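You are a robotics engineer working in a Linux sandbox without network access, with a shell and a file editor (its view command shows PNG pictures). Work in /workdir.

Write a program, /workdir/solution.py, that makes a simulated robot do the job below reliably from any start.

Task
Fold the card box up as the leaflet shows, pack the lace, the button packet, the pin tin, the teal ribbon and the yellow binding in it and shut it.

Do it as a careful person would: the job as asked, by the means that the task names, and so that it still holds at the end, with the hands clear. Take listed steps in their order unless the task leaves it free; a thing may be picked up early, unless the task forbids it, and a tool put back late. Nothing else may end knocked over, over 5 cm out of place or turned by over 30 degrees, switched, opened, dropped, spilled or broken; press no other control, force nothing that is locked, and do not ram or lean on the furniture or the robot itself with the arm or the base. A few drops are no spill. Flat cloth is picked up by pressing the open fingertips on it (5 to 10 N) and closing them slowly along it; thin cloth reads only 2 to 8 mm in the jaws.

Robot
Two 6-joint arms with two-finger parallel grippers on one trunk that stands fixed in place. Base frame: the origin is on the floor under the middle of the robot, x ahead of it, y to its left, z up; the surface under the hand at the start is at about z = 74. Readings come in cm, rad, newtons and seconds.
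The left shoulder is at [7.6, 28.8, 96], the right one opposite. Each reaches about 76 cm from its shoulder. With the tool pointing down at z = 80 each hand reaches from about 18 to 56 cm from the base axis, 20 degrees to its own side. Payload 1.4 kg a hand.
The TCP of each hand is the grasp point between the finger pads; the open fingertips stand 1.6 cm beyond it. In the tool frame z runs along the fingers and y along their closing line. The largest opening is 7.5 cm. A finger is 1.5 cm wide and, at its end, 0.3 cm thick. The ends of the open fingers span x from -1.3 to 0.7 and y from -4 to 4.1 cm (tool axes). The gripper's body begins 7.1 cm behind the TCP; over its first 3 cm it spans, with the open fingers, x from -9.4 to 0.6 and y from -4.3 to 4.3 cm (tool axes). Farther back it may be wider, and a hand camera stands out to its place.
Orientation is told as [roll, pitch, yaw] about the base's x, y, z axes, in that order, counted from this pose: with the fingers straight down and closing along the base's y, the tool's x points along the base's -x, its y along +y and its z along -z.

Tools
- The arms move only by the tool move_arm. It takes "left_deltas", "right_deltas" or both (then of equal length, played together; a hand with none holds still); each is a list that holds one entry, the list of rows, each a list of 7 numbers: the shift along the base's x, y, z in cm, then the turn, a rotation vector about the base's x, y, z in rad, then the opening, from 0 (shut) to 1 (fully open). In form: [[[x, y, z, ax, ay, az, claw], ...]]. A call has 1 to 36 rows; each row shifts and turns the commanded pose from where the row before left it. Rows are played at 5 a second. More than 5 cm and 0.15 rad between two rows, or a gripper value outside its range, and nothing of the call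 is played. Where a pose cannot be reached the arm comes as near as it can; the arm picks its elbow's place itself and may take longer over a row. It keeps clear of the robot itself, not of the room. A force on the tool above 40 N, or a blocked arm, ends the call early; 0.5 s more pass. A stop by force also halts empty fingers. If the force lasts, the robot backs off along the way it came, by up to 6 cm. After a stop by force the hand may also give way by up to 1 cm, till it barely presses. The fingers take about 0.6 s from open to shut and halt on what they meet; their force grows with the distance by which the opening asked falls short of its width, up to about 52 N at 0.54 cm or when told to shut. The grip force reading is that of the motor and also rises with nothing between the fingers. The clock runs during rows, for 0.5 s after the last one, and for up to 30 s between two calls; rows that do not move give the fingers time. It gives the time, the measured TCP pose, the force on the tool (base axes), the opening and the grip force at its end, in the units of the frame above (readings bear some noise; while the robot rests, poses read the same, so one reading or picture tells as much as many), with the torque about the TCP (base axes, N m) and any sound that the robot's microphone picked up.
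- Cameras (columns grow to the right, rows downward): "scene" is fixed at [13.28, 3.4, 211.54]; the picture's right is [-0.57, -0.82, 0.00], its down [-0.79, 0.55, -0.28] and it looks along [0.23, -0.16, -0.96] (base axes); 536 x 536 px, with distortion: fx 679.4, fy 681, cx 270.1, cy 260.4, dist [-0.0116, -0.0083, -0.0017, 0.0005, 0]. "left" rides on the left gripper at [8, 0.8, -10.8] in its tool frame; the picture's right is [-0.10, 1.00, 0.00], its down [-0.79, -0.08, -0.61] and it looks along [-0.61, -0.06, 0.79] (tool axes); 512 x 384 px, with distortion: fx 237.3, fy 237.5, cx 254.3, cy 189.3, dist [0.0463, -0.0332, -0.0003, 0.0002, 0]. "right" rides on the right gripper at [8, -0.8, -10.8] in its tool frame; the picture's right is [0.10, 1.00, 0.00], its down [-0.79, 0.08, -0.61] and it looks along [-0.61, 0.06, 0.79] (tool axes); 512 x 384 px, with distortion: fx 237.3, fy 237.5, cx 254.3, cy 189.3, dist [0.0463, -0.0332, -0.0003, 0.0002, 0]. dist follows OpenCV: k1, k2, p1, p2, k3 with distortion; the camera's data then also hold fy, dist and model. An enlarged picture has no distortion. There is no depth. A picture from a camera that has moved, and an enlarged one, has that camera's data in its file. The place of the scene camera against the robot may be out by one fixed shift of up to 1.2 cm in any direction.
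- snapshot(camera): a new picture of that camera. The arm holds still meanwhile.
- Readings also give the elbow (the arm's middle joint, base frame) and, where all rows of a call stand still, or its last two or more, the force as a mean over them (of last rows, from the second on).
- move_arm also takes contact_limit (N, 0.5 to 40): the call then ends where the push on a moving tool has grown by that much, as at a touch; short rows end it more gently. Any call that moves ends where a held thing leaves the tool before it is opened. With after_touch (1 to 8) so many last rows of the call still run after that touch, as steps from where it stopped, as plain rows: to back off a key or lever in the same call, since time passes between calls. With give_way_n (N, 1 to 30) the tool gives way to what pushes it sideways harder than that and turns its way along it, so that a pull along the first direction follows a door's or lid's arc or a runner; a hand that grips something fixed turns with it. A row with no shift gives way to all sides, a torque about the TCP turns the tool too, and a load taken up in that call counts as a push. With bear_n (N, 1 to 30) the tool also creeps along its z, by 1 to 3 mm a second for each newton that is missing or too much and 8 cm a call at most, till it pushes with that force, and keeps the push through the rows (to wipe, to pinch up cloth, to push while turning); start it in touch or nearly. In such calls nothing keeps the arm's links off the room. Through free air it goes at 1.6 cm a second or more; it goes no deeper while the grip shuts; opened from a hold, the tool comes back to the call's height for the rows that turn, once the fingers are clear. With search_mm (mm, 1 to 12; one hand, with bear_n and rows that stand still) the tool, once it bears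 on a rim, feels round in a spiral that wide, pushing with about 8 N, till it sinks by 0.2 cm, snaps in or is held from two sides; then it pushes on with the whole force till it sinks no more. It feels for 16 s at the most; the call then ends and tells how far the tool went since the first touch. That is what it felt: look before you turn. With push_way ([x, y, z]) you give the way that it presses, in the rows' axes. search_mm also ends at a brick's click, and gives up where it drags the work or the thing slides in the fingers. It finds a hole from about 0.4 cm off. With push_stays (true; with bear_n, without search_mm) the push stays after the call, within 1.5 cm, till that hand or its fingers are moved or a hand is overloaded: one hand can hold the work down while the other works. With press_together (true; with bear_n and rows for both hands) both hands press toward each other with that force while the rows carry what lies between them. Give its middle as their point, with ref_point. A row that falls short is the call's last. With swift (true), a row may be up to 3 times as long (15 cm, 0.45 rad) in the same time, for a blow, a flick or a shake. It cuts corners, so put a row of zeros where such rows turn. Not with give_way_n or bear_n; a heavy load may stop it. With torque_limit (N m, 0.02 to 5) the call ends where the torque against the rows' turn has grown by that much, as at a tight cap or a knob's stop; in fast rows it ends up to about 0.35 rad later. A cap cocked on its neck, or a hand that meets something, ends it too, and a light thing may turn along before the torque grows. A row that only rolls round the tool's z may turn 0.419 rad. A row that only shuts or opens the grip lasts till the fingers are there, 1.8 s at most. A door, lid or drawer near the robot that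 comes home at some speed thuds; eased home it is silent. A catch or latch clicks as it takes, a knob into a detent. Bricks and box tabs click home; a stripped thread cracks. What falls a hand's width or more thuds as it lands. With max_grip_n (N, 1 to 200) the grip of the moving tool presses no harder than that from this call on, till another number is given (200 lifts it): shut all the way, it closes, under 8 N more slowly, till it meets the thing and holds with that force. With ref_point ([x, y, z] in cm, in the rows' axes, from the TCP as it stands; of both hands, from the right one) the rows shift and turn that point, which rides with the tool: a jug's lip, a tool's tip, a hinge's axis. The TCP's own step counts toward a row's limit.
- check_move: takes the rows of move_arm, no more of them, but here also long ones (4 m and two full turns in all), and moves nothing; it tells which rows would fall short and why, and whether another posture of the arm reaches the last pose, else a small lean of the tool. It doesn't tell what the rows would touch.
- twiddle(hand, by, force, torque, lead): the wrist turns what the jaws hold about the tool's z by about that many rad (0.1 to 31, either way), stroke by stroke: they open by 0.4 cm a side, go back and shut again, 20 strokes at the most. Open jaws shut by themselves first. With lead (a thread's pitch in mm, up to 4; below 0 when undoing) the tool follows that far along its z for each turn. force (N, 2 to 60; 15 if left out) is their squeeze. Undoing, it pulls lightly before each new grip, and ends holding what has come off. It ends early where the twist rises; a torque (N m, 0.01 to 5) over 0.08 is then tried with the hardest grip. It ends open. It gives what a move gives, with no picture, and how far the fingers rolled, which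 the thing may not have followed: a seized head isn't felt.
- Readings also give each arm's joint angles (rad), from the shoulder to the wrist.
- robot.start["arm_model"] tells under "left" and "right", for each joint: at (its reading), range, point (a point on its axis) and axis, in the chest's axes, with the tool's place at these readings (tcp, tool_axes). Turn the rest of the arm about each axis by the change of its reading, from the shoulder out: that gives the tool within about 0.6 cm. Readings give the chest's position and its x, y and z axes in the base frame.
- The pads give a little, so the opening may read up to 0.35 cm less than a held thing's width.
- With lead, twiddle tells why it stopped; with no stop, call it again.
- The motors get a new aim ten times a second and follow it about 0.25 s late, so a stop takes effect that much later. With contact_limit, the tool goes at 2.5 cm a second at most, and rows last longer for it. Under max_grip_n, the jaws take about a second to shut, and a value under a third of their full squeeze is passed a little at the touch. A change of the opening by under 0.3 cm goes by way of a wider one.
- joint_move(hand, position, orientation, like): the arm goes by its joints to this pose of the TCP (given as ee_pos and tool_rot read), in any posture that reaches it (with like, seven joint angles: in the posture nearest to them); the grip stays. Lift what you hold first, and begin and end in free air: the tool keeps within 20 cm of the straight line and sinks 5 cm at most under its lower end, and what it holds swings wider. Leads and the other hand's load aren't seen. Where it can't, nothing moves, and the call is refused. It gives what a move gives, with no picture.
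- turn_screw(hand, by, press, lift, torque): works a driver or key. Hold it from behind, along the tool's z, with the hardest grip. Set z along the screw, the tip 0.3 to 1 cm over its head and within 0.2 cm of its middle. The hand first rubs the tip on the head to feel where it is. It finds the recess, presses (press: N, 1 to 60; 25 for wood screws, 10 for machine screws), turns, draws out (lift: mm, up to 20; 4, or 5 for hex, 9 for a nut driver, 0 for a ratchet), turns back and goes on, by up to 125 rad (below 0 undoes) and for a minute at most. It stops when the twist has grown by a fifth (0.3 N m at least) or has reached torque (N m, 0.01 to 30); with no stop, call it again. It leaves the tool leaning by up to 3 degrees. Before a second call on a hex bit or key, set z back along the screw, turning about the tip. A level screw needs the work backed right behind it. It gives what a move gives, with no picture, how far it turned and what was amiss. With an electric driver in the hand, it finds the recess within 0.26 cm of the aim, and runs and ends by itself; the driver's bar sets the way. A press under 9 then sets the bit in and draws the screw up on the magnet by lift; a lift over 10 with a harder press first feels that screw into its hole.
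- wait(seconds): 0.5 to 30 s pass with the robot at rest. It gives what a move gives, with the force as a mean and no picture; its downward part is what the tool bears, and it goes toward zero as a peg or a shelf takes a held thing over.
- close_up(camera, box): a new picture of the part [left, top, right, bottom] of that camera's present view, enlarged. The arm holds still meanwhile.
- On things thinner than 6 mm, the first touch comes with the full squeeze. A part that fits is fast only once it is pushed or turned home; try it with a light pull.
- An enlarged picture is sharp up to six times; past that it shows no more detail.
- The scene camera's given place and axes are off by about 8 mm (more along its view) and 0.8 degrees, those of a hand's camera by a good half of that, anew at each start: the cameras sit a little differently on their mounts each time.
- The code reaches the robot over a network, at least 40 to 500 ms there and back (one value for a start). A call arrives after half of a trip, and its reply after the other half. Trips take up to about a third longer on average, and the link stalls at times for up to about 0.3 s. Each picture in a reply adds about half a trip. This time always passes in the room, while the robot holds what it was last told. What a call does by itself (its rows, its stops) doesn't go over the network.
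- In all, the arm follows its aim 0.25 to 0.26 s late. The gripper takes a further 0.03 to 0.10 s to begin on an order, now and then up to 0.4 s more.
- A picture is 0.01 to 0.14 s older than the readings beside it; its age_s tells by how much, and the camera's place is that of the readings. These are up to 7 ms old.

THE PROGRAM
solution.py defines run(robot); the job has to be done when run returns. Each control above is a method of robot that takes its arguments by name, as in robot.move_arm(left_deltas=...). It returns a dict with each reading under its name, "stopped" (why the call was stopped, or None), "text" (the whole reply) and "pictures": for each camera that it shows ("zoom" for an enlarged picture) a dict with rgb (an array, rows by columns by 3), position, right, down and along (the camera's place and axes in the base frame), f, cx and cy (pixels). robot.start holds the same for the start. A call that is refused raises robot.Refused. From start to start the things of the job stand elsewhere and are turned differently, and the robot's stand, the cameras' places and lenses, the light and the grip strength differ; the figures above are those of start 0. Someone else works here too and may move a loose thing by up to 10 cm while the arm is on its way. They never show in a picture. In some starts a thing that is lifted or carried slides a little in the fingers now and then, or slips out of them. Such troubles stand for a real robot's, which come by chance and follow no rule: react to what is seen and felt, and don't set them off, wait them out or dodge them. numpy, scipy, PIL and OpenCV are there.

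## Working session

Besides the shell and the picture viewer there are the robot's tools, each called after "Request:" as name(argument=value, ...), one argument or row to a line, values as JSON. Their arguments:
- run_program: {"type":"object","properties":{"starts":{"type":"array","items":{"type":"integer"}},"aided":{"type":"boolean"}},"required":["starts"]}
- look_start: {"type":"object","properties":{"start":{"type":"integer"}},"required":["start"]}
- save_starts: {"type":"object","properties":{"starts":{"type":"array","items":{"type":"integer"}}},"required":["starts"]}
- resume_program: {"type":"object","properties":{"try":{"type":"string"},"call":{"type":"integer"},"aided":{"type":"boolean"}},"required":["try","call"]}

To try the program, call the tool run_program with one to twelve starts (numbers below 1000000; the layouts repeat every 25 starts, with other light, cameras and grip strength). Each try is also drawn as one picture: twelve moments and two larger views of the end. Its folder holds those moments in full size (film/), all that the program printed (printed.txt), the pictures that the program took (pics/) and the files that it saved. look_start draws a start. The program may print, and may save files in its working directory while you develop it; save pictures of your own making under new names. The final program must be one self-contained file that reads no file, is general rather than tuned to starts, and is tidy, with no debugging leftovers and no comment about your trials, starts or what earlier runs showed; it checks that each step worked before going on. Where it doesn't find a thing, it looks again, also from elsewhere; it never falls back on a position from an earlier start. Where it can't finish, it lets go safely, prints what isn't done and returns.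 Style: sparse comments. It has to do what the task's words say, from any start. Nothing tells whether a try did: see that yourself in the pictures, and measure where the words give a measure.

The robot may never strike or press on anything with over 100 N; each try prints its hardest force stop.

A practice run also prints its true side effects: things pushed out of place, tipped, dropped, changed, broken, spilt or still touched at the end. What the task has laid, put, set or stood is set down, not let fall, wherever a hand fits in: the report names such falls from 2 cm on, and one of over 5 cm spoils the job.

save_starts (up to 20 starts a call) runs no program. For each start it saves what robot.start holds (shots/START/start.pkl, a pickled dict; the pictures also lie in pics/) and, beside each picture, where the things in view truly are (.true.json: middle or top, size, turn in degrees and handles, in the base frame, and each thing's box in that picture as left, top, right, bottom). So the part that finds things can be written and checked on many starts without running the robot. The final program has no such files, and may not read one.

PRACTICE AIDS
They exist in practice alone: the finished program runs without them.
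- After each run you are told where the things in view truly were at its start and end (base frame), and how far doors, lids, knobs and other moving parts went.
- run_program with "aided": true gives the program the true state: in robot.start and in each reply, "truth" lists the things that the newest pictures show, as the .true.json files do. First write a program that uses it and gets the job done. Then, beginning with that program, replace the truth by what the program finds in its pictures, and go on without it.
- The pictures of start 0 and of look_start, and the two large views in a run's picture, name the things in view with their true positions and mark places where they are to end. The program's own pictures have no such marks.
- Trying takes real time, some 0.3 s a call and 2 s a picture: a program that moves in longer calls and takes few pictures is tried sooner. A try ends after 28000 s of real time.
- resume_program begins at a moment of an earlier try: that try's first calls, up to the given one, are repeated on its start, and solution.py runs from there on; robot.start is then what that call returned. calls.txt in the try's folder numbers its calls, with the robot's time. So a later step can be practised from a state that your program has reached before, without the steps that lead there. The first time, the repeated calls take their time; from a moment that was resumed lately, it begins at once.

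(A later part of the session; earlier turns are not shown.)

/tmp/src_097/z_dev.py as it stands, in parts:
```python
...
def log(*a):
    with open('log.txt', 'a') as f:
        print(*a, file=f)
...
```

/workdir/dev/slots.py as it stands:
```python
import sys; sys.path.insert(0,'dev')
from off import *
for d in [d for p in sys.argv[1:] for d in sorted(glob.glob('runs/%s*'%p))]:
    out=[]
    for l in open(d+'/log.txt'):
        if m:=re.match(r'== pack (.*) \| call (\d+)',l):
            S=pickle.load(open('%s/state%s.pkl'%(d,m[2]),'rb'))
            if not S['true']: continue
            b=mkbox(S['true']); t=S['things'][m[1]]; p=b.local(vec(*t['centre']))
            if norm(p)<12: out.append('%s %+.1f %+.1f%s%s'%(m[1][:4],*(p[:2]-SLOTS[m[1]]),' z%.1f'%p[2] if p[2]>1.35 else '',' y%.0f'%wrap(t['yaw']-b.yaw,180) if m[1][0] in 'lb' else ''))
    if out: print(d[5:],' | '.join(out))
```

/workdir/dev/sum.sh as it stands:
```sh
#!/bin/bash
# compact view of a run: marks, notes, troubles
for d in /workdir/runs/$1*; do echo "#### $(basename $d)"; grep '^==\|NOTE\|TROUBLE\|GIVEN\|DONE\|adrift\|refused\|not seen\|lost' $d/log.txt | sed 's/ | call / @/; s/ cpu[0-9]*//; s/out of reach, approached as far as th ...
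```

```bash
cd /workdir; python3 dev/slots.py 097; for s in 9 11 16; do dev/sum.sh 097_start$s 135; done
```

```text
097_start10 lace -0.6 +0.3 y-1 | butt +0.2 +0.6 y88 | pin  -0.0 +0.1 | teal -0.2 +0.4 | yell -0.2 +0.2
097_start14 lace -1.5 +1.6 y0 | butt +0.1 +0.0 y87 | pin  -0.1 +0.3 | teal +0.3 +0.7 | yell -0.4 +0.3 | lace -1.2 +0.3 y2 | lace -0.6 +0.5 y1 | lace -0.8 +0.5 y0 | teal -0.1 +1.1
097_start15 lace +0.0 +0.0 y1 | butt +0.3 +0.2 y88 | pin  -0.2 +0.3 | teal +0.1 +0.4 | yell +0.2 +0.5
097_start17 lace -0.4 +0.2 y-2
097_start18 lace -1.2 +0.5 y-2 | butt +0.2 -0.1 y-89 | pin  -0.2 +0.1 | teal -0.1 +0.1 | yell -0.2 -0.1
097_start19 lace -0.7 +0.1 y-5 | butt +0.1 -0.2 y-90 | pin  +0.9 +0.4 | teal -0.3 +0.4 | yell -0.1 +0.4
097_start8 lace -0.6 +0.3 y-1 | butt +0.3 -0.4 y-90 | pin  +0.2 +0.2 | lace -0.6 +0.2 y-1 | teal +0.1 +0.1
#### 097_start9
found; cleared; slid;    not seen
cleared; slid; == calibrated @178 t307 (38.2 -9.0 -5) 
== wall far wall @229 t411 (38.5 -9.5 -2) nW1? fW87? fF-27? fB-27? fw1
NOTE ["left hand : row 2 (row 2: the arm would meet the robot's body; short by 0.8 cm and 0.0 rad)"]
NOTE ['stopped in row 1 (left hand): the arm was blocked (hand on something outside); the commanded pose is now the measured one']
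adrift left [-1.02  0.28 -0.28] [ 0.54 -0.15  0.32  1.27 -1.    1.06]
adrift right [-0.03  0.22  0.78] [-0.13 -0.63 -0.57  1.09 -0.99  0.43]
== wall near wall @251 t459 (39.1 -9.1 -5) nW5? fW87? fF-27 fB-27? fw1
NOTE ["left hand : row 3 (row 3: the arm would meet the robot's body; short by 0.4 cm and 0.0 rad)"]
NOTE ['stopped in row 1 (left hand): the arm was blocked (hand on something outside); the commanded pose is now the measured one']
adrift left [-1.19  0.36 -0.45] [ 0.56 -0.03  0.38  1.56 -1.25  0.84]
adrift right [0.05 0.29 0.82] [-0.19 -0.27 -1.2   1.52 -1.26  0.62]
== wall near wall @273 t506 (39.5 -8.9 -8) nW14? fW87? fF-27? fB-27? fw1
== wall near wall @304 t568 (39.6 -8.9 -8) nW84? fW87? nF-12 fF-27? nB-12 fB-27? fw1?
NOTE ['stopped in row 11 (left hand): the force on the tool passed its limit at 40 N (the readings are from after the stop); the comman
adrift right [-0.01  0.    0.06] [ 0.04 -0.22  0.12 -0.03  0.11  0.15]
adrift left [ 0.58 -0.28  0.18] [-0.11  0.11 -0.72 -0.51 -1.28 -0.02]
== fold_ear far back ear @337 t639 (39.7 -8.8 -8) nW84? fW80? nF-12 fF-27? nB-12 fB92? fw1?
== fold_ear near back ear @364 t700 (39.7 -8.8 -8) nW74? fW80? nF-12 fF-26? nB90 fB92? fw1?
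== fold_ear near front ear @391 t759 (39.7 -8.8 -8) nW75? fW80? nF85 fF-26? nB90 fB92? fw1?
== fold_ear far front ear @418 t823 (39.9 -9.0 -8) nW75? fW74? nF85 fF82? nB90 fB92? fw1?
== raise_front front @468 t911 (40.0 -9.0 -9) nW83 fW74? nF85 fF82 nB90 fB92? F45 I3 fw1?
== move box @489 t944 (38.6 -9.7 -4) nW84 fW74? nF85 fF82 nB90 fB92? F44 I3 fw1?
== stand_wall far wall @511 t989 (38.6 -9.7 -4) nW84 fW87 nF85 fF84 nB90 fB92 F44 I3 fw1?
== roll_front front @547 t1051 (38.5 -9.6 -4) nW86 fW87? nF85 fF85 nB90? fB92? F52 I116
NOTE ["right hand : row 11 (row 11: the arm would meet the robot's body; short by 0.6 cm and 0.07 rad)"]
adrift right [-0.72  0.17 -0.  ] [ 1.17  0.14 -0.49  1.6   0.25  4.84]
== roll_front front @591 t1130 (25.5 -15.9 28 tilt(69, 91.2)) nW86 fW88 nF76 fF83 nB89 fB91 F25 I110 B6?
NOTE ['heard: thud, thud']
NOTE ["right hand : row 2 (row 2: the arm would meet the robot's body; short by 0.3 cm and 0.0 rad)"]
NOTE ["right hand : row 1 (row 1: the arm would meet the robot's body; short by 1.7 cm and 0.0 rad)"]
adrift right [-0.03  0.06 -1.8 ] [ 0.12  1.53  2.34 -4.04 -0.    0.07]
== move box @606 t1164 (30.2 0.0 -149 tilt(13, 3.4)) nW86? fW88? nF76? fF83? nB89? fB91? F25? I110? B6?
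TROUBLE the box is out of reach
== move box @627 t1198 (30.2 0.0 -149 tilt(13, 3.4)) nW86? fW88? nF76? fF83? nB89? fB91? F25? I110? B6?
TROUBLE the box is out of reach
#### 097_start11
found; cleared; cleared; slid; == calibrated @194 t326 (38.3 -8.4 0) 
== wall far wall @246 t424 (38.4 -8.4 0) nW1? fW85 fF-13 fB-13? fw1?
== wall near wall @297 t533 (38.7 -8.4 1) nW85 fW84? nF-20 fF-13 nB-21? fB-12? nw1 fw1?
== fold_ear far back ear @325 t594 (38.7 -8.4 1) nW85 fW74? nF-20 fF-12 nB-21? fB90? nw1 fw1?
== fold_ear near back ear @352 t649 (38.7 -8.4 1) nW78 fW74? nF-20 fF-12 nB88? fB90? nw1 fw1?
== fold_ear near front ear @379 t708 (38.7 -8.4 1) nW75 fW74? nF86 fF-12 nB88? fB90? nw1 fw1?
== fold_ear far front ear @407 t768 (38.7 -8.4 1) nW75 fW74? nF86 fF81 nB88? fB89? nw1 fw1?
== raise_front front @450 t843 (38.7 -8.4 0) nW85 fW74? nF86 fF81 nB88? fB89? F45 I3 nw1 fw1?
== stand_wall far wall @465 t878 (38.7 -8.4 0) nW85 fW85? nF86 fF82 nB88? fB89? F44 I3 nw1 fw1?
== roll_front front @501 t940 (38.7 -8.4 0) nW86 fW86? nF86 fF84 nB88? fB89? F52 I115 nw1 fw1?
== roll_front front @542 t1015 (30.5 -13.2 60 tilt(49, 89.5)) nW85 fW85 nF81 fF82 nB88 fB89 F33 I121 B6 nw1?
== move box @572 t1073 (27.0 -17.1 49 tilt(68, 91.7)) nW84 fW85 nF78 fF82 nB93 fB88 F19 I99 B14 nw1?
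== move box @602 t1125 (31.8 -23.8 79 tilt(61, 89.8)) nW86 fW85 nF86 fF82 nB87 fB88 F24 I95 B6? nw1?
NOTE ['heard: thud, thud']
== move box @616 t1156 (37.6 -27.0 140) nW86? fW85? nF86? fF82? nB87? fB88? F24? I95? B6? nw1?
TROUBLE the box is out of reach
== move box @622 t1164 (37.6 -27.0 140) nW86? fW85? nF86? fF82? nB87? fB88? F24? I95? B6? nw1?
TROUBLE the box is out of reach
#### 097_start16
found; cleared; cleared; slid; cleared; == calibrated @230 t394 (39.6 -7.9 -2) 
== wall far wall @282 t498 (39.7 -7.7 -3) nW1? fW84 fF-10 fB-10?
== wall near wall @331 t597 (40.1 -7.8 -5) nW88? fW84? nF-35 fF-10 nB-35 fB-10? nw1
== move box @344 t618 (40.1 -7.2 1) nW88 fW84? nF-35 fF-10 nB-35? fB-10? nw1
== fold_ear far back ear @373 t681 (40.1 -7.2 1) nW88 fW74? nF-35 fF-10 nB-35? fB90? nw1 fw1?
== fold_ear near back ear @402 t740 (40.0 -7.2 1) nW83 fW74? nF-35 fF-10 nB90? fB90? nw1 fw1?
== fold_ear near front ear @429 t803 (40.0 -7.2 2) nW77 fW74? nF85 fF-10 nB90? fB90? nw1 fw1?
== fold_ear far front ear @456 t866 (40.2 -7.3 2) nW77 fW70? nF85 fF78 nB90? fB90? nw1 fw1?
== raise_front front @499 t947 (40.3 -7.4 1) nW87 fW70? nF85 fF78 nB90? fB90? F46 I3 nw1 fw1?
== stand_wall far wall @514 t982 (40.3 -7.4 1) nW87 fW84? nF85 fF81 nB90? fB90? F44 I3 nw1 fw1?
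== roll_front front @549 t1048 (40.5 -7.7 1) nW89 fW86? nF87 fF84 nB90? fB90? F52 I116 nw1 fw1?
== roll_front front @589 t1123 (34.9 -15.1 77 tilt(53, 89.1)) nW88 fW86 nF86 fF79 nB89 fB89 F31 I120 B9 nw1?
== move box @619 t1182 (35.4 -24.8 93 tilt(50, 90.3)) nW89 fW84 nF86 fF79 nB89 fB89 F34 I103 B7 nw1?
NOTE ['stopped in row 3 (right hand): the force on the tool passed its limit at 40 N (the readings are from after the stop); the comman
adrift right [ 1.79 -0.13  0.83] [-1.72 -3.46  2.51 -3.79  0.86 -4.54]
adrift left [-0.01 -0.02  0.03] [ 0.05  0.03 -0.1   0.09  0.02  0.15]
== move box @652 t1242 (26.2 -5.9 80) nW85 fW84 nF84 fF81 nB89 fB88 F44 I93 B-78 fw12
== move box @682 t1295 (30.6 -8.3 90) nW85 fW82 nF84 fF78 nB89 fB88 F20 I68 B-69 fw12?
== move box @712 t1352 (30.6 -8.3 90) nW85 fW82 nF84 fF78 nB89 fB88 F20 I68 B-69 fw12?
== move box @742 t1402 (29.4 1.6 94) nW89 fW82 nF84 fF77 nB89 fB88 F21 I69 B-71 L15? fw12?
== move box @772 t1451 (29.4 1.6 94) nW89 fW82 nF84 fF77 nB89 fB88 F21 I69 B-71 L15? fw12
TROUBLE the hands cannot both reach the box
== fold_ear far front ear @793 t1489 (29.4 1.6 94) nW89 fW82 nF84 fF77 nB89 fB88 F21? I69? B-71 L16 fw12
TROUBLE the hands cannot both reach the box
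== fold_ear far front ear @814 t1529 (29.4 1.6 94) nW89 fW82 nF84? fF77 nB89 fB88 F21 I69? B-71 L16? fw12?
NOTE ['stopped in row 16 (right hand): the held thing left the tool; the commanded pose is now the measured one']
adrift right [0.21 0.15 0.2 ] [-0.14 -0.14 -0.35  0.01 -0.07 -0.12]
adrift left [-0.02 -0.01  0.16] [ 0.06 -0.31 -0.11  0.18  0.04 -0.05]
== move box @848 t1588 (39.8 -3.9 -179 tilt(10, 75.5)) nW89? fW85 nF84? fF77 nB89 fB88 F20 I69 B-25 L11 nw1? fw8
== move box @877 t1636 (40.5 2.0 176 tilt(10, 75.5)) nW89? fW84 nF84? fF77 nB89 fB90 F21 I69 B-25 L11 nw1? fw8
== move box @907 t1685 (40.3 3.3 177 tilt(9, 75.5)) nW88? fW84 nF84 fF77 nB89? fB90 F21 I69 B-25 L11 nw1? fw8
== move box @936 t1730 (40.3 3.4 177 tilt(9, 75.5)) nW89? fW84 nF84 fF77 nB90? fB90 F21 I69 B-25 L11 nw1? fw8
== move box @966 t1776 (40.2 3.5 177 tilt(9, 75.5)) nW89? fW84 nF84 fF77 nB91? fB90 F21 I69 B-25 L11 nw1? fw8
== move box @996 t1819 (40.2 3.5 177 tilt(9, 75.5)) nW89? fW84 nF84 fF77 nB91? fB90 F21 I69 B-25 L11 nw1? fw8
== move box @1026 t1862 (40.2 3.5 177 tilt(9, 75.5)) nW89? fW84 nF84 fF77 nB91? fB90 F21 I69 B-25 L11 nw1? fw8
== stand_wall near wall @1058 t1928 (40.2 3.7 177 tilt(4, 74.8)) nW89 fW84 nF84 fF77 nB90 fB90 F21 I69 B-14 L8? nw1? fw8?
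== stand_wall near wall @1089 t1992 (40.2 3.8 177 tilt(3, 74.6)) nW89? fW84 nF84 fF77 nB90? fB90 F21 I69 B-12? L7 nw1? fw8
== stand_wall near wall @1121 t2057 (40.2 3.9 177 tilt(2, 74.4)) nW89? fW84 nF84? fF77 nB90? fB90 F22 I69 B-7? L5 nw1? fw8
NOTE ['left hand : row 20 (row 20: the arm would meet the other arm; short by 0.7 cm and 0.035 rad)']
adrift left [ 0.23 -0.61 -0.17] [ 0.1   1.48 -2.16  0.12  0.13 -1.29]
NOTE ['left hand : row 2 (row 2: the arm would meet the other arm; short by 0.8 cm and 0.017 rad)']
adrift left [ 0.09 -0.52 -0.04] [ 0.26  0.92 -1.31 -0.22  0.42 -0.99]
NOTE ['left hand : row 2 (row 2: the arm would meet the other arm; short by 1.0 cm and 0.035 rad)']
TROUBLE the left hand cannot get where it is needed
adrift left [ 0.15 -0.72 -0.23] [ 0.21  1.34 -1.75 -0.53  0.13 -0.91]
== fold_ear far back ear @1155 t2116 (40.2 3.9 177 tilt(2, 74.4)) nW89? fW84 nF84? fF77 nB90? fB90 F22 I69 B-7? L5 nw1? fw8
NOTE ['left hand : row 20 (row 20: the arm would meet the other arm; short by 0.9 cm and 0.035 rad)']
adrift left [ 0.06 -0.53 -0.14] [ 0.29  1.46 -2.21  0.57  0.33 -1.2 ]
NOTE ['left hand : row 2 (row 2: the arm would meet the other arm; short by 0.9 cm and 0.035 rad)']
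adrift left [ 0.2  -0.48 -0.42] [ 0.11  0.95 -0.55 -1.02  0.25 -1.28]
NOTE ['left hand : row 2 (row 2: the arm would meet the other arm; short by 0.9 cm and 0.017 rad)']
TROUBLE the left hand cannot get where it is needed
adrift left [-0.05 -0.49 -0.49] [ 0.33  0.97 -0.52 -0.74  0.18 -1.09]
== fold_ear far back ear @1189 t2173 (40.2 3.9 177 tilt(2, 74.4)) nW89? fW84 nF84? fF77 nB90? fB90 F22 I69 B-7? L5 nw1? fw8
NOTE ['left hand : row 20 (row 20: the arm would meet the other arm; short by 1.2 cm and 0.052 rad)']
adrift left [-0.05 -0.71 -0.61] [ 0.56  1.65 -1.36 -0.52  0.56 -1.89]
NOTE ['left hand : row 2 (row 2: the arm would meet the other arm; short by 0.9 cm and 0.035 rad)']
adrift left [ 0.01 -0.5  -0.22] [ 0.29  0.83 -0.82 -0.48  0.21 -1.16]
NOTE ['left hand : row 2 (row 2: the arm would meet the other arm; short by 0.9 cm and 0.035 rad)']
TROUBLE the left hand cannot get where it is needed
adrift left [ 0.07 -0.52 -0.34] [ 0.21  1.56 -2.04  0.24  0.13 -1.  ]
== fold_ear far back ear @1223 t2228 (40.2 3.9 177 tilt(2, 74.4)) nW89 fW84 nF84 fF77 nB90? fB90 F22 I69 B-7? L5? nw1? fw8?
GIVEN UP fold_ear far back ear does not succeed
```

```bash
cd /workdir; cat > dev/step.sh <<'E'
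#!/bin/bash
# dev/step.sh RUNGLOB 'mark' [width]: the lines that lead to each such mark
for d in /workdir/runs/$1*; do echo "#### $(basename $d)"; awk -v m="== $2" '{buf=buf $0 "\n"} /^==/{ if (index($0,m)==1) printf "%s", buf; buf=""}' $d/log.txt | sed 's/ cpu[0-9]*//; s/\[ */[/g; s/  */ /g' | cut -c1-${3:-150}; done
E
chmod +x dev/step.sh; for s in 9 11 16 10; do dev/step.sh 097_start$s roll_front; done; grep -c "== roll_front" runs/097*/log.txt
```

```text
#### 097_start9
pair right hold [-0.24 7.3 1.95] [0.01 -0.47 -0.88] room 2.1 merit -0.2
pin l tip [-1.36 8.54 -0.17] F [1.18 -0.22 -17.07] w0.01 lag0.13 9.8 (38.6 -9.7 -4) F44? I3 T1
 . r tip [-4.93 -5.39 8.92] F [-0.16 2.64 -0.26] w6.00 lag0.04 1.1 (38.6 -9.6 -4 tilt(2, 74.4)) F91 I22 T12
 . r tip [-5.04 -4.9 8.02] F [-0.46 3.24 -4.08] w6.00 lag0.03 1.1 (38.6 -9.6 -4) F91 I36 T22
 . r tip [-5.09 -3.66 6.38] F [-0.5 0.84 -4.48] w6.03 lag0.02 0.8 (38.6 -9.6 -4) F91 I68 T54
 . r tip [-5.07 -3.4 4.79] F [-0.57 -0.35 -4.51] w6.04 lag0.04 1.3 (38.6 -9.6 -4) F91 I93 T80
 . r tip [-5.08 -3.63 3.47] F [-0.73 -0.32 -6.38] w6.04 lag0.04 1.6 (38.6 -9.6 -4) F91 I117 T98
 . r tip [-5.13 -3.49 2.72] F [-0.56 -0.84 -4.9 ] w4.84 lag0.04 1.4 (38.6 -9.6 -4) F91 I127 T98
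 . r tip [-5.05 -3.82 2.39] F [-0.44 -1.35 -4.25] w3.43 lag0.03 1.4 (38.6 -9.6 -4) F91 I133 T98
 . r tip [-4.97 -4.73 2.2 ] F [-0.47 -0.34 -4.79] w2.53 lag0.02 1.0 (38.6 -9.6 -4) F90 I148 T98
squeeze r tip [-4.96 -6.17 2.23] F [0.04 -0.61 -3.04] w1.58 lag0.03 0.6 (38.6 -9.6 -4) F89 I164 T83
eased r tip [-5.01 -6.23 2.66] F [0.08 0.45 -0.11] w1.11 lag0.01 0.3 (38.6 -9.6 -4 tilt(2, 74.4)) F89 I174 T72
eased r tip [-5.05 -6.31 2.82] F [0.24 0.45 5.72] w0.94 lag0.02 1.0 (38.6 -9.6 -4 tilt(2, 74.4)) F90 I178 T70
push 6 r tip [6.99 -6. 6.16] F [0.95 0.36 -11.56] w0.97 lag0.06 2.6 (38.6 -9.6 -4) F90 I178 T70
push 12 r tip [6.97 -6.05 5.93] F [0.43 0.3 -16.5 ] w1.00 lag0.08 3.8 (38.6 -9.6 -4) F90 I178 T70
push 18 r tip [6.81 -6.19 5.53] F [-0.05 0.42 -20.8 ] w1.01 lag0.10 4.8 (38.6 -9.6 -4) F90 I178 T70
push 24 r tip [6.69 -6.31 5.45] F [-0.32 0.56 -26.55] w1.00 lag0.12 6.0 (38.6 -9.6 -4) F90 I178 T70
push 30 r tip [6.51 -6.34 5.02] F [-0.9 0.21 -30.68] w1.00 lag0.14 7.0 (38.6 -9.6 -4) F90 I178 T70
push 34 r tip [6.48 -6.35 4.98] F [-1.21 0.09 -34.5 ] w1.00 lag0.16 7.8 (38.6 -9.6 -4) F90 I178 T70
 look18 mis 0.08 off [-0.35 1.5 ] 3.1 nF+10 fF+20
== roll_front front | call 547 t1051 (38.5 -9.6 -4) nW86 fW87? nF85 fF85 nB90? fB92? F52 I116
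pair right hold [-0.24 7.3 1.95] [0.01 -0.47 -0.88] room 2.4 merit 0.7
pin l tip [-1.4 8.67 -0.17] F [1.26 -0.43 -17.37] w0.01 lag0.14 9.8 (38.5 -9.6 -4) F52? I116 T52
 . r tip [-5.14 -3.76 4.91] F [-0.23 -0.71 2.45] w5.16 lag0.02 0.6 (38.5 -9.6 -4) F59 I114 T44
 . r tip [-5.17 -3.68 4.15] F [-0.32 0.32 -0.53] w4.84 lag0.01 0.2 (38.5 -9.6 -4) F62 I121 T38
 . r tip [-5.19 -3.65 3.15] F [-0.4 0.11 -0.64] w4.85 lag0.01 0.4 (38.5 -9.6 -4) F67 I122 T33
 . r tip [-5.12 -4.24 2.13] F [-0.4 -0.45 -0.6 ] w4.89 lag0.02 0.5 (38.5 -9.6 -4) F72 I122 T28
 . r tip [-5.12 -4.66 2.13] F [-0.19 0.12 -1.24] w4.89 lag0.00 0.2 (38.5 -9.6 -4) F72 I122 T28
squeeze r tip [-4.92 -5.99 2.07] F [0.06 -0.93 -1.96] w4.67 lag0.02 0.7 (38.5 -9.6 -4) F73 I122 T11
eased r tip [-4.96 -5.88 2.11] F [0.18 -0.14 2.76] w4.67 lag0.01 0.4 (38.5 -9.6 -4) F73 I122 T11
eased r tip [-5. -5.86 2.49] F [0.29 0.16 4.28] w4.67 lag0.02 0.8 (38.5 -9.5 -4 tilt(1, 74.3)) F72 I122 T10
 look19 mis 0.41 off [-3.18 -17.25] -72.2 nW+9 fW+6 nF+18 fF+22 nB-9 fB+84 F+27 I-16 B-6
 look20 mis 0.41 off [-2.5 4.85] -39.6 nW+5 fW+6 nF+22 fF+19 nB-14 F+45 I-106 B-6
NOTE ["right hand out of reach, approached as far as the arm can: row 11 (row 11: the arm would meet the robot's body; short by 0.6 cm and 0.07 rad)"]
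adrift right [-0.72 0.17 -0. ] [1.17 0.14 -0.49 1.6 0.25 4.84]
 look21 mis 0.43 off [5.15 0.3 ] -27.9 nW-22 fW+6 nF+22 fF+24 nB+10 fB-85 F+77 I+67
== roll_front front | call 591 t1130 (25.5 -15.9 28 tilt(69, 91.2)) nW86 fW88 nF76 fF83 nB89 fB91 F25 I110 B6?
#### 097_start11
pair right hold [0.4 5.4 1.9] [-0.01 -0.47 -0.88] room 3.6 merit 4.3
pin l tip [-0.58 5.8 -0.15] F [-0.11 -0.12 -21.63] w0.00 lag0.12 9.7 (38.7 -8.4 0) F44? I3 T1
 . r tip [-5.55 -6.55 8.59] F [0.31 2.55 1.38] w6.04 lag0.05 1.5 (38.7 -8.4 0) F91 I23 T13
 . r tip [-5.58 -5.61 8.03] F [0.36 2.63 -2.81] w6.05 lag0.03 1.0 (38.7 -8.4 0) F91 I39 T26
 . r tip [-5.57 -4.57 6.51] F [0.46 0.62 -4.23] w6.05 lag0.02 0.8 (38.7 -8.4 0) F91 I67 T54
 . r tip [-5.54 -4.41 4.78] F [0.54 -0.53 -4.06] w6.06 lag0.04 1.0 (38.7 -8.4 0) F90 I94 T81
 . r tip [-5.59 -4.55 3.32] F [0.68 -0.84 -4.95] w6.06 lag0.05 1.2 (38.7 -8.4 0) F91 I118 T98
 . r tip [-5.44 -4.43 2.69] F [0.87 -1.25 -3.8 ] w4.88 lag0.05 1.2 (38.7 -8.4 0) F91 I127 T98
 . r tip [-5.29 -4.86 2.47] F [0.91 -1.4 -3.88] w3.71 lag0.06 1.2 (38.7 -8.4 0) F91 I131 T98
 . r tip [-5.28 -5.97 2.11] F [0.93 -0.1 -3.66] w2.26 lag0.04 0.9 (38.7 -8.4 0) F90 I153 T98
squeeze r tip [-5.36 -7.26 2.17] F [0.22 -0.33 -2.77] w1.54 lag0.03 0.5 (38.7 -8.4 0) F90 I166 T80
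eased r tip [-5.44 -7.27 2.23] F [0.12 0.01 2.5 ] w1.43 lag0.01 0.5 (38.7 -8.4 0) F89 I168 T77
eased r tip [-5.5 -7.47 2.48] F [0.07 0.53 5.07] w0.95 lag0.02 1.0 (38.7 -8.4 0 tilt(1, 74.2)) F90 I178 T70
push 6 r tip [6.43 -7.61 6.24] F [1.48 0.62 -11.61] w0.97 lag0.06 2.5 (38.7 -8.4 0) F90 I178 T70
push 12 r tip [6.31 -7.71 5.74] F [1.1 0.86 -15.55] w1.07 lag0.08 3.4 (38.7 -8.4 0) F90 I178 T70
push 18 r tip [6.08 -7.78 5.41] F [1.06 0.92 -20.28] w1.02 lag0.10 4.4 (38.7 -8.4 0) F90 I178 T70
push 24 r tip [6.06 -7.77 5.27] F [0.79 0.92 -25.65] w1.02 lag0.13 5.7 (38.7 -8.4 0) F90 I178 T70
push 30 r tip [5.88 -7.83 4.84] F [0.31 0.84 -29.81] w1.02 lag0.15 6.6 (38.7 -8.4 0) F90 I178 T70
push 34 r tip [5.87 -7.83 4.81] F [0.11 0.79 -33.61] w1.01 lag0.16 7.5 (38.7 -8.4 0) F90 I178 T70
 look12 mis 0.00 off [-0.31 0.28] 0.5 nF+5 fF-6 I-5
== roll_front front | call 501 t940 (38.7 -8.4 0) nW86 fW86? nF86 fF84 nB88? fB89? F52 I115 nw1 fw1?
pair right hold [0.4 5.4 1.9] [-0.01 -0.47 -0.88] room 3.9 merit 4.6
pin l tip [-0.77 5.49 -0.13] F [0.04 0.19 -21.08] w0.00 lag0.13 9.7 (38.7 -8.4 0) F52? I115 T53
 . r tip [-5.57 -4.63 5.09] F [0.24 -0.53 1.52] w6.10 lag0.01 0.4 (38.7 -8.4 0) F60 I111 T51
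 . r tip [-5.59 -4.8 4.14] F [0.39 1.16 -1.53] w5.08 lag0.01 0.3 (38.7 -8.4 0) F60 I116 T45
 . r tip [-5.58 -4.71 3.06] F [0.35 0.48 -1.07] w4.87 lag0.01 0.3 (38.7 -8.4 0) F68 I122 T35
 . r tip [-5.58 -5.12 2.21] F [0.58 -0.43 -1.65] w4.86 lag0.03 0.5 (38.7 -8.4 0) F76 I124 T30
 . r tip [-5.55 -5.59 2.22] F [0.95 0.11 -2.52] w4.87 lag0.03 0.8 (38.7 -8.4 0) F76 I124 T30
squeeze r tip [-5.48 -6.88 2.2 ] F [0.55 -1.13 -2.67] w4.55 lag0.03 0.8 (38.7 -8.4 0) F77 I122 T6
eased r tip [-5.58 -6.71 2.25] F [0.22 -0.37 2.66] w4.54 lag0.01 0.4 (38.7 -8.4 0) F77 I122 T6
eased r tip [-5.67 -6.65 2.37] F [0.22 -0.16 6.16] w4.54 lag0.02 1.0 (38.7 -8.4 0) F77 I122 T6
 look13 mis 0.44 off [-18.26 3.93] -187.4 nW-7 nF+13 fF+16 nB+9 fB-46 F+68 I+56 B-6
 look14 mis 0.43 off [-3.31 -18.82] -77.8 fW+8 nF+9 fF-5 fB+98 F+21 I-21 B-6
 look15 mis 0.42 off [11.94 3.63] 16.1 nW-12 fW+10 nF+95 fF+40 nB-91 fB-23 F+96 I+62 B-6
== roll_front front | call 542 t1015 (30.5 -13.2 60 tilt(49, 89.5)) nW85 fW85 nF81 fF82 nB88 fB89 F33 I121 B6 nw1?
#### 097_start16
pair right hold [-0.07 7.78 1.8 ] [0.34 -0.33 -0.88] room 7.6 merit 2.8
pin l tip [-2.39 6.54 -0.14] F [0.47 0.14 -15.29] w0.04 lag0.17 9.9 (40.5 -7.7 1) F44? I3 T1
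 . r tip [-7.29 -7.13 9.23] F [0.21 3.52 -2.3 ] w6.00 lag0.04 1.3 (40.5 -7.7 1 tilt(3, 74.5)) F91 I21 T12
 . r tip [-7.3 -6.67 8.07] F [0.25 4.19 -5.46] w6.00 lag0.04 1.3 (40.5 -7.7 1) F91 I36 T22
 . r tip [-7.35 -5.46 6.57] F [0.45 2.49 -7.21] w6.04 lag0.03 1.2 (40.5 -7.7 1) F91 I65 T52
 . r tip [-7.36 -5.14 4.95] F [0.55 1.59 -7.89] w6.05 lag0.03 1.5 (40.5 -7.7 1) F91 I91 T78
 . r tip [-7.37 -5.4 3.44] F [0.54 1.55 -9.26] w6.04 lag0.04 1.7 (40.5 -7.7 1) F91 I117 T98
 . r tip [-7.32 -5.08 2.83] F [0.63 0.88 -8.43] w4.81 lag0.03 1.6 (40.5 -7.7 1) F91 I123 T98
 . r tip [-7.34 -5.55 2.42] F [0.72 0.3 -7.74] w3.72 lag0.03 1.5 (40.5 -7.7 1) F90 I130 T98
 . r tip [-7.41 -6.4 2.2 ] F [1. 1.03 -8.16] w2.64 lag0.04 1.3 (40.5 -7.7 1) F90 I147 T98
squeeze r tip [-7.45 -8.01 2.44] F [0.65 0.18 -4.6 ] w1.55 lag0.02 0.7 (40.5 -7.7 1 tilt(1, 74.2)) F90 I166 T80
eased r tip [-7.49 -8.13 3.02] F [0.12 0.65 -1.02] w0.96 lag0.01 0.3 (40.5 -7.7 1 tilt(2, 74.5)) F90 I178 T70
push 6 r tip [4.42 -8.65 6.19] F [2.47 0.91 -11.42] w0.95 lag0.06 2.5 (40.5 -7.7 1) F90 I178 T70
push 12 r tip [4.45 -8.71 5.91] F [2.42 1.24 -16.09] w0.95 lag0.08 3.7 (40.5 -7.7 1) F90 I178 T70
push 18 r tip [4.27 -8.75 5.46] F [2.54 1.4 -20.25] w0.97 lag0.10 4.7 (40.5 -7.7 1) F90 I178 T70
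push 24 r tip [4.08 -8.73 5.01] F [2.58 1.28 -24.33] w0.96 lag0.12 5.7 (40.5 -7.7 1) F90 I178 T70
push 30 r tip [4.07 -8.73 4.83] F [2.76 1.44 -29.53] w0.96 lag0.14 7.0 (40.5 -7.7 1) F90 I178 T70
push 34 r tip [3.85 -8.74 4.36] F [2.65 1.27 -31.64] w0.97 lag0.15 7.5 (40.5 -7.7 1) F90 I178 T70
 look14 mis 0.00 off [-1.95 -0.8 ] -1.4 nF+8 fF-8 I-5
== roll_front front | call 549 t1048 (40.5 -7.7 1) nW89 fW86? nF87 fF84 nB90? fB90? F52 I116 nw1 fw1?
pair right hold [0.09 7.28 1.97] [0.01 -0.47 -0.88] room 3.2 merit 3.0
pin l tip [-2.31 6.78 -0.21] F [0.83 -0.36 -20.78] w0.04 lag0.12 9.6 (40.5 -7.7 1) F52? I116 T52
 . r tip [-7.35 -5.64 5.51] F [0.46 1.77 -1.43] w5.77 lag0.02 0.3 (40.5 -7.7 1) F63 I111 T50
 . r tip [-7.42 -5.53 4.62] F [1.06 3.31 -5.68] w4.94 lag0.03 0.8 (40.5 -7.7 1) F65 I119 T42
 . r tip [-7.33 -5.42 3.57] F [1.15 2.68 -7.41] w4.73 lag0.03 1.1 (40.5 -7.7 1) F71 I122 T31
 . r tip [-7.34 -5.91 2.52] F [1.25 0.6 -8.13] w4.81 lag0.04 1.4 (40.5 -7.7 1) F76 I125 T26
 . r tip [-7.32 -6.41 2.48] F [1.74 1.12 -9.67] w4.81 lag0.06 1.6 (40.5 -7.7 1) F76 I125 T27
squeeze r tip [-7.31 -7.66 2.56] F [1. -0.86 -4.96] w4.55 lag0.02 1.1 (40.5 -7.7 1) F78 I124 T6
eased r tip [-7.38 -7.52 2.91] F [0.11 -0.1 0.68] w4.55 lag0.00 0.2 (40.5 -7.7 1 tilt(1, 74.3)) F77 I123 T6
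eased r tip [-7.4 -7.39 3.76] F [0.04 0.06 1.41] w4.55 lag0.01 0.4 (40.5 -7.6 1 tilt(4, 74.7)) F75 I122 T4
 look15 mis 0.40 off [-21.53 5.6 ] -208.4 nF+10 fF+12 nB+17 fB+47 F+59 I+64 B-10
 look16 mis 0.42 off [-7.25 -18.05] -71.1 nW+5 fW+15 nF+9 fF-62 nB+8 fB+91 F+19 I-20 B-9
 look17 mis 0.37 off [-6.75 -18.8 ] -74.8 nW+10 fW+8 nF+7 fF-21 nB+84 fB+34 F+11 I-97 B-9
== roll_front front | call 589 t1123 (34.9 -15.1 77 tilt(53, 89.1)) nW88 fW86 nF86 fF79 nB89 fB89 F31 I120 B9 nw1?
#### 097_start10
pair right hold [-0.09 7.78 1.8 ] [0.34 -0.32 -0.88] room 8.6 merit 2.8
pin l tip [-1.51 6.67 -0.2 ] F [0. -0.16 -15.31] w0.01 lag0.17 9.9 (41.3 -7.8 0) F45? I3 T1
 . r tip [-6.97 -7.49 8.85] F [0.35 3.38 -0.67] w6.04 lag0.05 1.5 (41.3 -7.7 0 tilt(3, 74.6)) F91 I23 T13
 . r tip [-7.09 -7.17 7.69] F [0.5 4.29 -3.04] w6.04 lag0.06 1.6 (41.3 -7.7 0) F91 I36 T23
 . r tip [-7.08 -5.98 6.26] F [0.68 2.73 -4.34] w6.02 lag0.03 0.9 (41.3 -7.7 0) F91 I70 T57
 . r tip [-7.1 -5.72 5.04] F [1.08 2.93 -6.98] w6.02 lag0.04 1.2 (41.3 -7.7 0) F91 I92 T77
 . r tip [-7.06 -5.39 3.19] F [1.06 1.56 -6.04] w6.07 lag0.03 1.0 (41.3 -7.7 0) F91 I122 T98
 . r tip [-6.89 -4.85 2.72] F [1.32 0.39 -5.17] w4.73 lag0.03 1.1 (41.3 -7.7 0) F91 I124 T98
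 . r tip [-6.85 -5.8 2.32] F [1.3 0.4 -4.48] w3.19 lag0.03 1.0 (41.3 -7.7 0) F91 I138 T98
 . r tip [-6.85 -6.73 2.22] F [1.52 1.52 -5.16] w2.30 lag0.05 1.3 (41.3 -7.7 0) F90 I153 T98
squeeze r tip [-6.93 -8.12 2.31] F [0.61 -0.03 -3.65] w1.56 lag0.02 0.7 (41.3 -7.7 0) F90 I166 T78
eased r tip [-6.95 -8.39 2.6 ] F [0.05 0.63 0.77] w0.85 lag0.02 0.5 (41.2 -7.7 0 tilt(1, 74.2)) F90 I180 T71
push 6 r tip [4.65 -8.66 6.21] F [2.73 0.35 -11.07] w0.91 lag0.06 2.5 (41.2 -7.7 0) F90 I180 T74
NOTE ['heard: click, click']
push 12 r tip [4.65 -8.8 5.86] F [2.45 0.78 -15.55] w0.94 lag0.08 3.6 (41.2 -7.7 0) F90 I180 T81
 look12 mis 0.01 off [-1.43 -0.81] -1.8 
== roll_front front | call 503 t1021 (41.0 -7.5 0) nW89 fW89? nF90 fF90 nB85? fB90? F90 I179 fw1?
runs/097_start10/log.txt:1
runs/097_start11/log.txt:2
runs/097_start14/log.txt:1
runs/097_start15/log.txt:1
runs/097_start16/log.txt:2
runs/097_start17/log.txt:1
runs/097_start18/log.txt:2
runs/097_start19/log.txt:1
runs/097_start8/log.txt:1
runs/097_start9/log.txt:2
```

```bash
cd /workdir; for s in 8 14 15 17 18 19; do dev/step.sh 097_start$s roll_front | grep -v "^pin\|^pair\|look" | awk '/^ \. /{last=$0; n++; if(n>=7||retry)print; next} /^==/{n=0; retry=1} {print}'; done | cut -c1-125; for r in 089 090 091 092 093; do grep "squeeze\|eased\|push \|click\|^== roll" runs/${r}*/log.txt | sed 's/\[ */[/g; s/  */ /g' | cut -c1-125; echo; done
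```

```text
#### 097_start8
 . r tip [-6.46 -4.24 1.39] F [0.93 -2.38 1.08] w4.29 lag0.04 1.1 (40.7 -8.9 -5) F86 I135 T64
 . r tip [-6.42 -5.18 1.41] F [0.85 -1.74 2.74] w3.26 lag0.03 0.9 (40.7 -8.9 -5) F88 I150 T64
squeeze r tip [-6.49 -7.18 1.4 ] F [-0.2 -0.42 2.4 ] w0.86 lag0.03 0.4 (40.7 -8.9 -5) F90 I180 T70
push 6 r tip [5.02 -7.21 5.91] F [2.14 0.32 -9.16] w0.92 lag0.06 1.8 (40.7 -8.9 -5) F90 I180 T70
push 12 r tip [4.97 -7.21 5.6 ] F [1.97 0.32 -13.72] w0.91 lag0.07 3.0 (40.7 -8.9 -5) F90 I180 T70
push 18 r tip [4.86 -7.17 5.39] F [2.13 0.23 -18.89] w0.91 lag0.10 4.1 (40.7 -8.9 -5) F90 I180 T70
push 24 r tip [4.7 -7.21 5.08] F [2.21 0.26 -23.72] w0.94 lag0.13 5.2 (40.7 -8.9 -5) F90 I180 T80
NOTE ['heard: click, click']
push 30 r tip [4.72 -7.14 5.01] F [2.25 0.18 -29.35] w0.93 lag0.15 6.6 (40.7 -8.9 -5) F90 I180 T81
== roll_front front | call 713 t1193 (40.7 -8.9 -5) nW89 fW89 nF90 fF90 nB88 fB90? F90 I179 fw1?
#### 097_start14
 . r tip [-4.96 -6. 2.42] F [-0.1 -0.64 -6.02] w3.36 lag0.04 1.5 (39.6 -7.7 -2) F88 I136 T98
 . r tip [-4.98 -6.92 2.24] F [-0.09 0.53 -6.65] w2.21 lag0.03 1.2 (39.6 -7.7 -2) F89 I154 T98
squeeze r tip [-5.06 -8.25 2.29] F [0.15 -0.23 -3.43] w1.32 lag0.03 0.7 (39.6 -7.7 -2) F90 I169 T74
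eased r tip [-5.18 -8.36 2.45] F [0.01 0.29 1.74] w1.07 lag0.01 0.4 (39.7 -7.7 -2) F90 I175 T70
eased r tip [-5.24 -8.57 2.44] F [0. 0.31 6.72] w0.86 lag0.03 1.3 (39.7 -7.7 -2) F90 I180 T71
push 6 r tip [6.62 -8.95 5.77] F [1.41 0.5 -10.23] w0.93 lag0.08 2.6 (39.7 -7.7 -2) F90 I180 T76
NOTE ['heard: click, click']
push 12 r tip [6.63 -8.92 5.61] F [1.11 0.42 -15.41] w0.94 lag0.09 3.8 (39.7 -7.7 -2) F90 I180 T81
== roll_front front | call 453 t869 (39.7 -7.7 -2) nW90? fW89? nF90 fF90 nB86? fB89? F90 I179 nw1 fw1
#### 097_start15
 . r tip [-6.42 -5.9 2.27] F [0.63 -0.95 -3.21] w3.19 lag0.04 1.0 (40.3 -7.3 -4) F88 I140 T97
 . r tip [-6.34 -6.84 2.23] F [0.62 0.32 -4.19] w2.29 lag0.02 0.7 (40.3 -7.3 -4) F89 I154 T97
squeeze r tip [-6.5 -8.22 2.3 ] F [0.42 -0.18 -3.47] w1.19 lag0.03 0.6 (40.3 -7.3 -4) F90 I173 T70
eased r tip [-6.53 -8.39 2.37] F [-0.23 0.34 2.39] w0.85 lag0.01 0.6 (40.3 -7.3 -4) F90 I180 T72
push 6 r tip [5.15 -9.07 6.04] F [2.4 1.22 -10.71] w0.90 lag0.05 2.3 (40.3 -7.3 -4) F90 I180 T74
push 12 r tip [5.13 -9.18 5.73] F [2.22 1.57 -15.28] w0.96 lag0.07 3.4 (40.3 -7.3 -4) F90 I180 T80
NOTE ['heard: click, click']
push 18 r tip [4.95 -9.11 5.17] F [2.09 1.26 -18.83] w0.97 lag0.09 4.3 (40.3 -7.3 -4) F90 I180 T80
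== roll_front front | call 465 t879 (40.3 -7.3 -4) nW89 fW89? nF90 fF90 nB90? fB90? F90 I179 fw1?
#### 097_start17
 . r tip [-6.06 -5.35 2.28] F [0.16 0.07 -6.05] w3.28 lag0.03 1.2 (39.9 -7.9 2) F90 I137 T98
 . r tip [-6.15 -6.17 2.06] F [0.44 0.7 -5.94] w2.31 lag0.03 0.9 (39.9 -7.9 2) F90 I153 T98
squeeze r tip [-6.16 -7.98 2.28] F [0.38 0.03 -3.46] w0.86 lag0.02 0.6 (39.9 -7.9 2) F90 I180 T72
push 6 r tip [5.48 -8.02 6.22] F [2.39 0.53 -11.27] w0.93 lag0.06 2.6 (39.9 -7.9 2) F90 I180 T74
NOTE ['heard: click, click']
push 12 r tip [5.45 -8.02 5.72] F [1.83 0.45 -15.04] w0.96 lag0.08 3.6 (39.9 -7.9 2) F90 I180 T80
== roll_front front | call 555 t1214 (39.9 -7.9 2) nW89 fW89? nF90 fF90 nB88? fB90? F90 I179 nw1 fw1?
#### 097_start18
== roll_front front | call 536 t994 (37.8 -8.5 -1) nW84 fW84? nF83 fF85 nB83? fB88? F51 I45 nw1
 . r tip [-4.31 -5.42 9.11] F [0.02 1.16 -0.19] w5.98 lag0.01 0.5 (37.8 -8.5 -1) F79 I52 T35
 . r tip [-4.36 -4.96 8.02] F [-0.13 0.92 -2.85] w6.00 lag0.01 0.4 (37.8 -8.5 -1) F77 I68 T45
 . r tip [-4.38 -4.72 6.3 ] F [-0.34 0.1 -4.04] w6.03 lag0.03 0.9 (37.8 -8.5 -1) F73 I92 T61
 . r tip [-4.4 -4.38 4.89] F [-0.38 -0.56 -5.25] w6.01 lag0.05 1.4 (37.8 -8.5 -1) F74 I110 T71
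 . r tip [-4.39 -4.3 3.97] F [-0.45 -0.23 -9.77] w6.00 lag0.06 2.1 (37.8 -8.5 -1) F77 I120 T68
 . r tip [-4.57 -4.42 2.17] F [-0.22 -1.41 -3.39] w4.83 lag0.05 1.3 (37.8 -8.5 -1) F85 I140 T66
 . r tip [-4.57 -4.82 2.05] F [0.02 -1.57 -2.42] w3.72 lag0.04 1.1 (37.8 -8.5 -1) F86 I142 T68
 . r tip [-4.46 -5.47 2.03] F [0.08 -0.76 -2.75] w2.74 lag0.03 0.7 (37.8 -8.5 -1) F88 I151 T73
squeeze r tip [-4.46 -7.27 1.98] F [0.07 0. -1.65] w0.84 lag0.01 0.3 (37.8 -8.5 -1) F90 I180 T70
push 6 r tip [7.12 -7.17 5.93] F [1.49 0.04 -10.13] w0.91 lag0.06 2.3 (37.8 -8.5 -1) F90 I180 T70
push 12 r tip [7.12 -7.21 5.61] F [0.82 -0.08 -14.66] w0.91 lag0.07 3.3 (37.8 -8.5 -1) F90 I180 T71
push 18 r tip [7.03 -7.17 5.53] F [0.62 -0.39 -20.33] w0.92 lag0.10 4.5 (37.8 -8.5 -1) F90 I180 T73
NOTE ['heard: click, click']
push 24 r tip [6.91 -7.35 5.28] F [0.15 -0.16 -25.32] w0.93 lag0.12 5.6 (37.8 -8.5 -1) F90 I180 T81
== roll_front front | call 598 t1101 (37.8 -8.5 -1) nW89 fW89? nF90 fF90 nB83? fB88? F90 I179
#### 097_start19
 . r tip [-6.89 -5.27 2.02] F [1.09 -0.33 -1.56] w3.83 lag0.02 0.7 (40.0 -8.1 0) F89 I137 T83
 . r tip [-6.88 -6.3 1.98] F [1.24 1.02 -1.98] w2.45 lag0.03 1.2 (40.0 -8.1 0) F90 I153 T94
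squeeze r tip [-6.91 -8.27 2.09] F [0.45 0.67 -2.69] w0.88 lag0.02 0.5 (40.0 -8.1 -1) F90 I180 T73
push 6 r tip [4.69 -8.36 5.91] F [2.68 0.55 -10.3 ] w0.91 lag0.05 2.1 (40.0 -8.1 -1) F90 I180 T73
push 12 r tip [4.54 -8.46 5.34] F [2.56 0.82 -13.92] w0.93 lag0.07 2.9 (40.0 -8.1 -1) F90 I180 T78
NOTE ['heard: click, click']
push 18 r tip [4.54 -8.44 5.17] F [2.68 0.94 -19.12] w0.93 lag0.10 4.2 (40.0 -8.1 -1) F90 I180 T80
== roll_front front | call 518 t1142 (40.0 -8.1 -1) nW89 fW89 nF90 fF90 nB92? fB92? F90 I179 fw1?
squeeze r tip [-5.69 -7.67 0.67] F [-0.25 0.14 3. ] w0.86 lag0.02 0.5 (40.2 -7.7 -2) F90 I180 T66
push 6 r tip [5.74 -7.58 5.63] F [-0.25 0.06 -7.46] w0.92 lag0.05 1.9 (40.8 -8.0 1) F90 I180 T66
push 12 r tip [5.76 -7.56 5.54] F [-0.16 0. -12.99] w0.92 lag0.07 3.2 (40.8 -8.0 1) F90 I180 T67
push 18 r tip [5.71 -7.53 5.39] F [-0.06 -0.15 -18.33] w0.95 lag0.09 4.6 (40.8 -8.0 1) F90 I180 T72
push 24 r tip [5.56 -7.62 5.19] F [0.1 -0.02 -23.6 ] w0.95 lag0.12 5.8 (40.8 -8.0 1) F90 I180 T73
NOTE ['heard: click, click']
push 30 r tip [5.48 -7.59 4.79] F [-0.12 -0.26 -27.9 ] w0.95 lag0.14 6.9 (40.8 -8.0 1) F90 I180 T80

squeeze r tip [-5.69 -7.61 1.92] F [0.15 0.61 -6.94] w0.83 lag0.05 1.1 (40.2 -7.6 -2) F90 I180 T69
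push 6 r tip [5.95 -7.67 5.71] F [1.62 0.15 -8.95] w0.89 lag0.06 2.2 (40.2 -7.6 -2) F90 I180 T69
push 12 r tip [6.05 -7.69 5.54] F [1.4 0.17 -14.18] w0.89 lag0.07 3.4 (40.1 -7.6 -2) F90 I180 T69
push 18 r tip [6.07 -7.67 5.43] F [1.24 0.11 -19.66] w0.89 lag0.09 4.7 (40.1 -7.6 -2) F90 I180 T70
push 24 r tip [5.86 -7.66 5.13] F [1.27 -0.11 -24.54] w0.94 lag0.12 5.9 (40.1 -7.6 -2) F90 I180 T79
NOTE ['heard: click, click']
push 30 r tip [5.8 -7.82 4.81] F [0.79 0.11 -29.24] w0.92 lag0.14 7.0 (40.1 -7.6 -2) F90 I180 T80

squeeze r tip [-5.1 -7.96 2.05] F [0.62 -0.05 -7.98] w1.42 lag0.04 1.3 (38.4 -7.1 -1) F90 I168 T76

squeeze r tip [-5.08 -8.01 2.08] F [0.32 -0.68 -0.64] w1.34 lag0.03 0.4 (38.4 -7.1 -1) F90 I170 T74
eased r tip [-5.12 -8.17 2.14] F [-0.1 0.36 2.53] w0.92 lag0.02 0.6 (38.4 -7.1 -1) F90 I180 T70
push 6 r tip [6.32 -8.77 6.29] F [2.53 0.59 -11.06] w0.92 lag0.07 2.1 (38.4 -7.1 -1) F90 I180 T76
NOTE ['heard: click, click']
push 12 r tip [6.34 -8.82 5.92] F [1.88 0.55 -15.21] w0.96 lag0.08 3.2 (38.4 -7.1 -1) F90 I180 T80

squeeze r tip [-5.34 -8.22 2.09] F [0.54 -0.06 -2.29] w0.88 lag0.02 0.5 (38.5 -7.1 -1) F90 I180 T71
push 6 r tip [6.05 -8.51 6.01] F [2.58 0.15 -10.67] w0.96 lag0.06 2.2 (38.5 -7.1 -1) F90 I180 T75
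push 12 r tip [6.09 -8.68 5.77] F [2.15 0.59 -15.61] w0.96 lag0.08 3.3 (38.5 -7.1 -1) F90 I180 T80
NOTE ['heard: click, click']
push 18 r tip [5.99 -8.75 5.37] F [1.78 0.65 -19.89] w0.97 lag0.10 4.3 (38.5 -7.1 -1) F90 I180 T80
```

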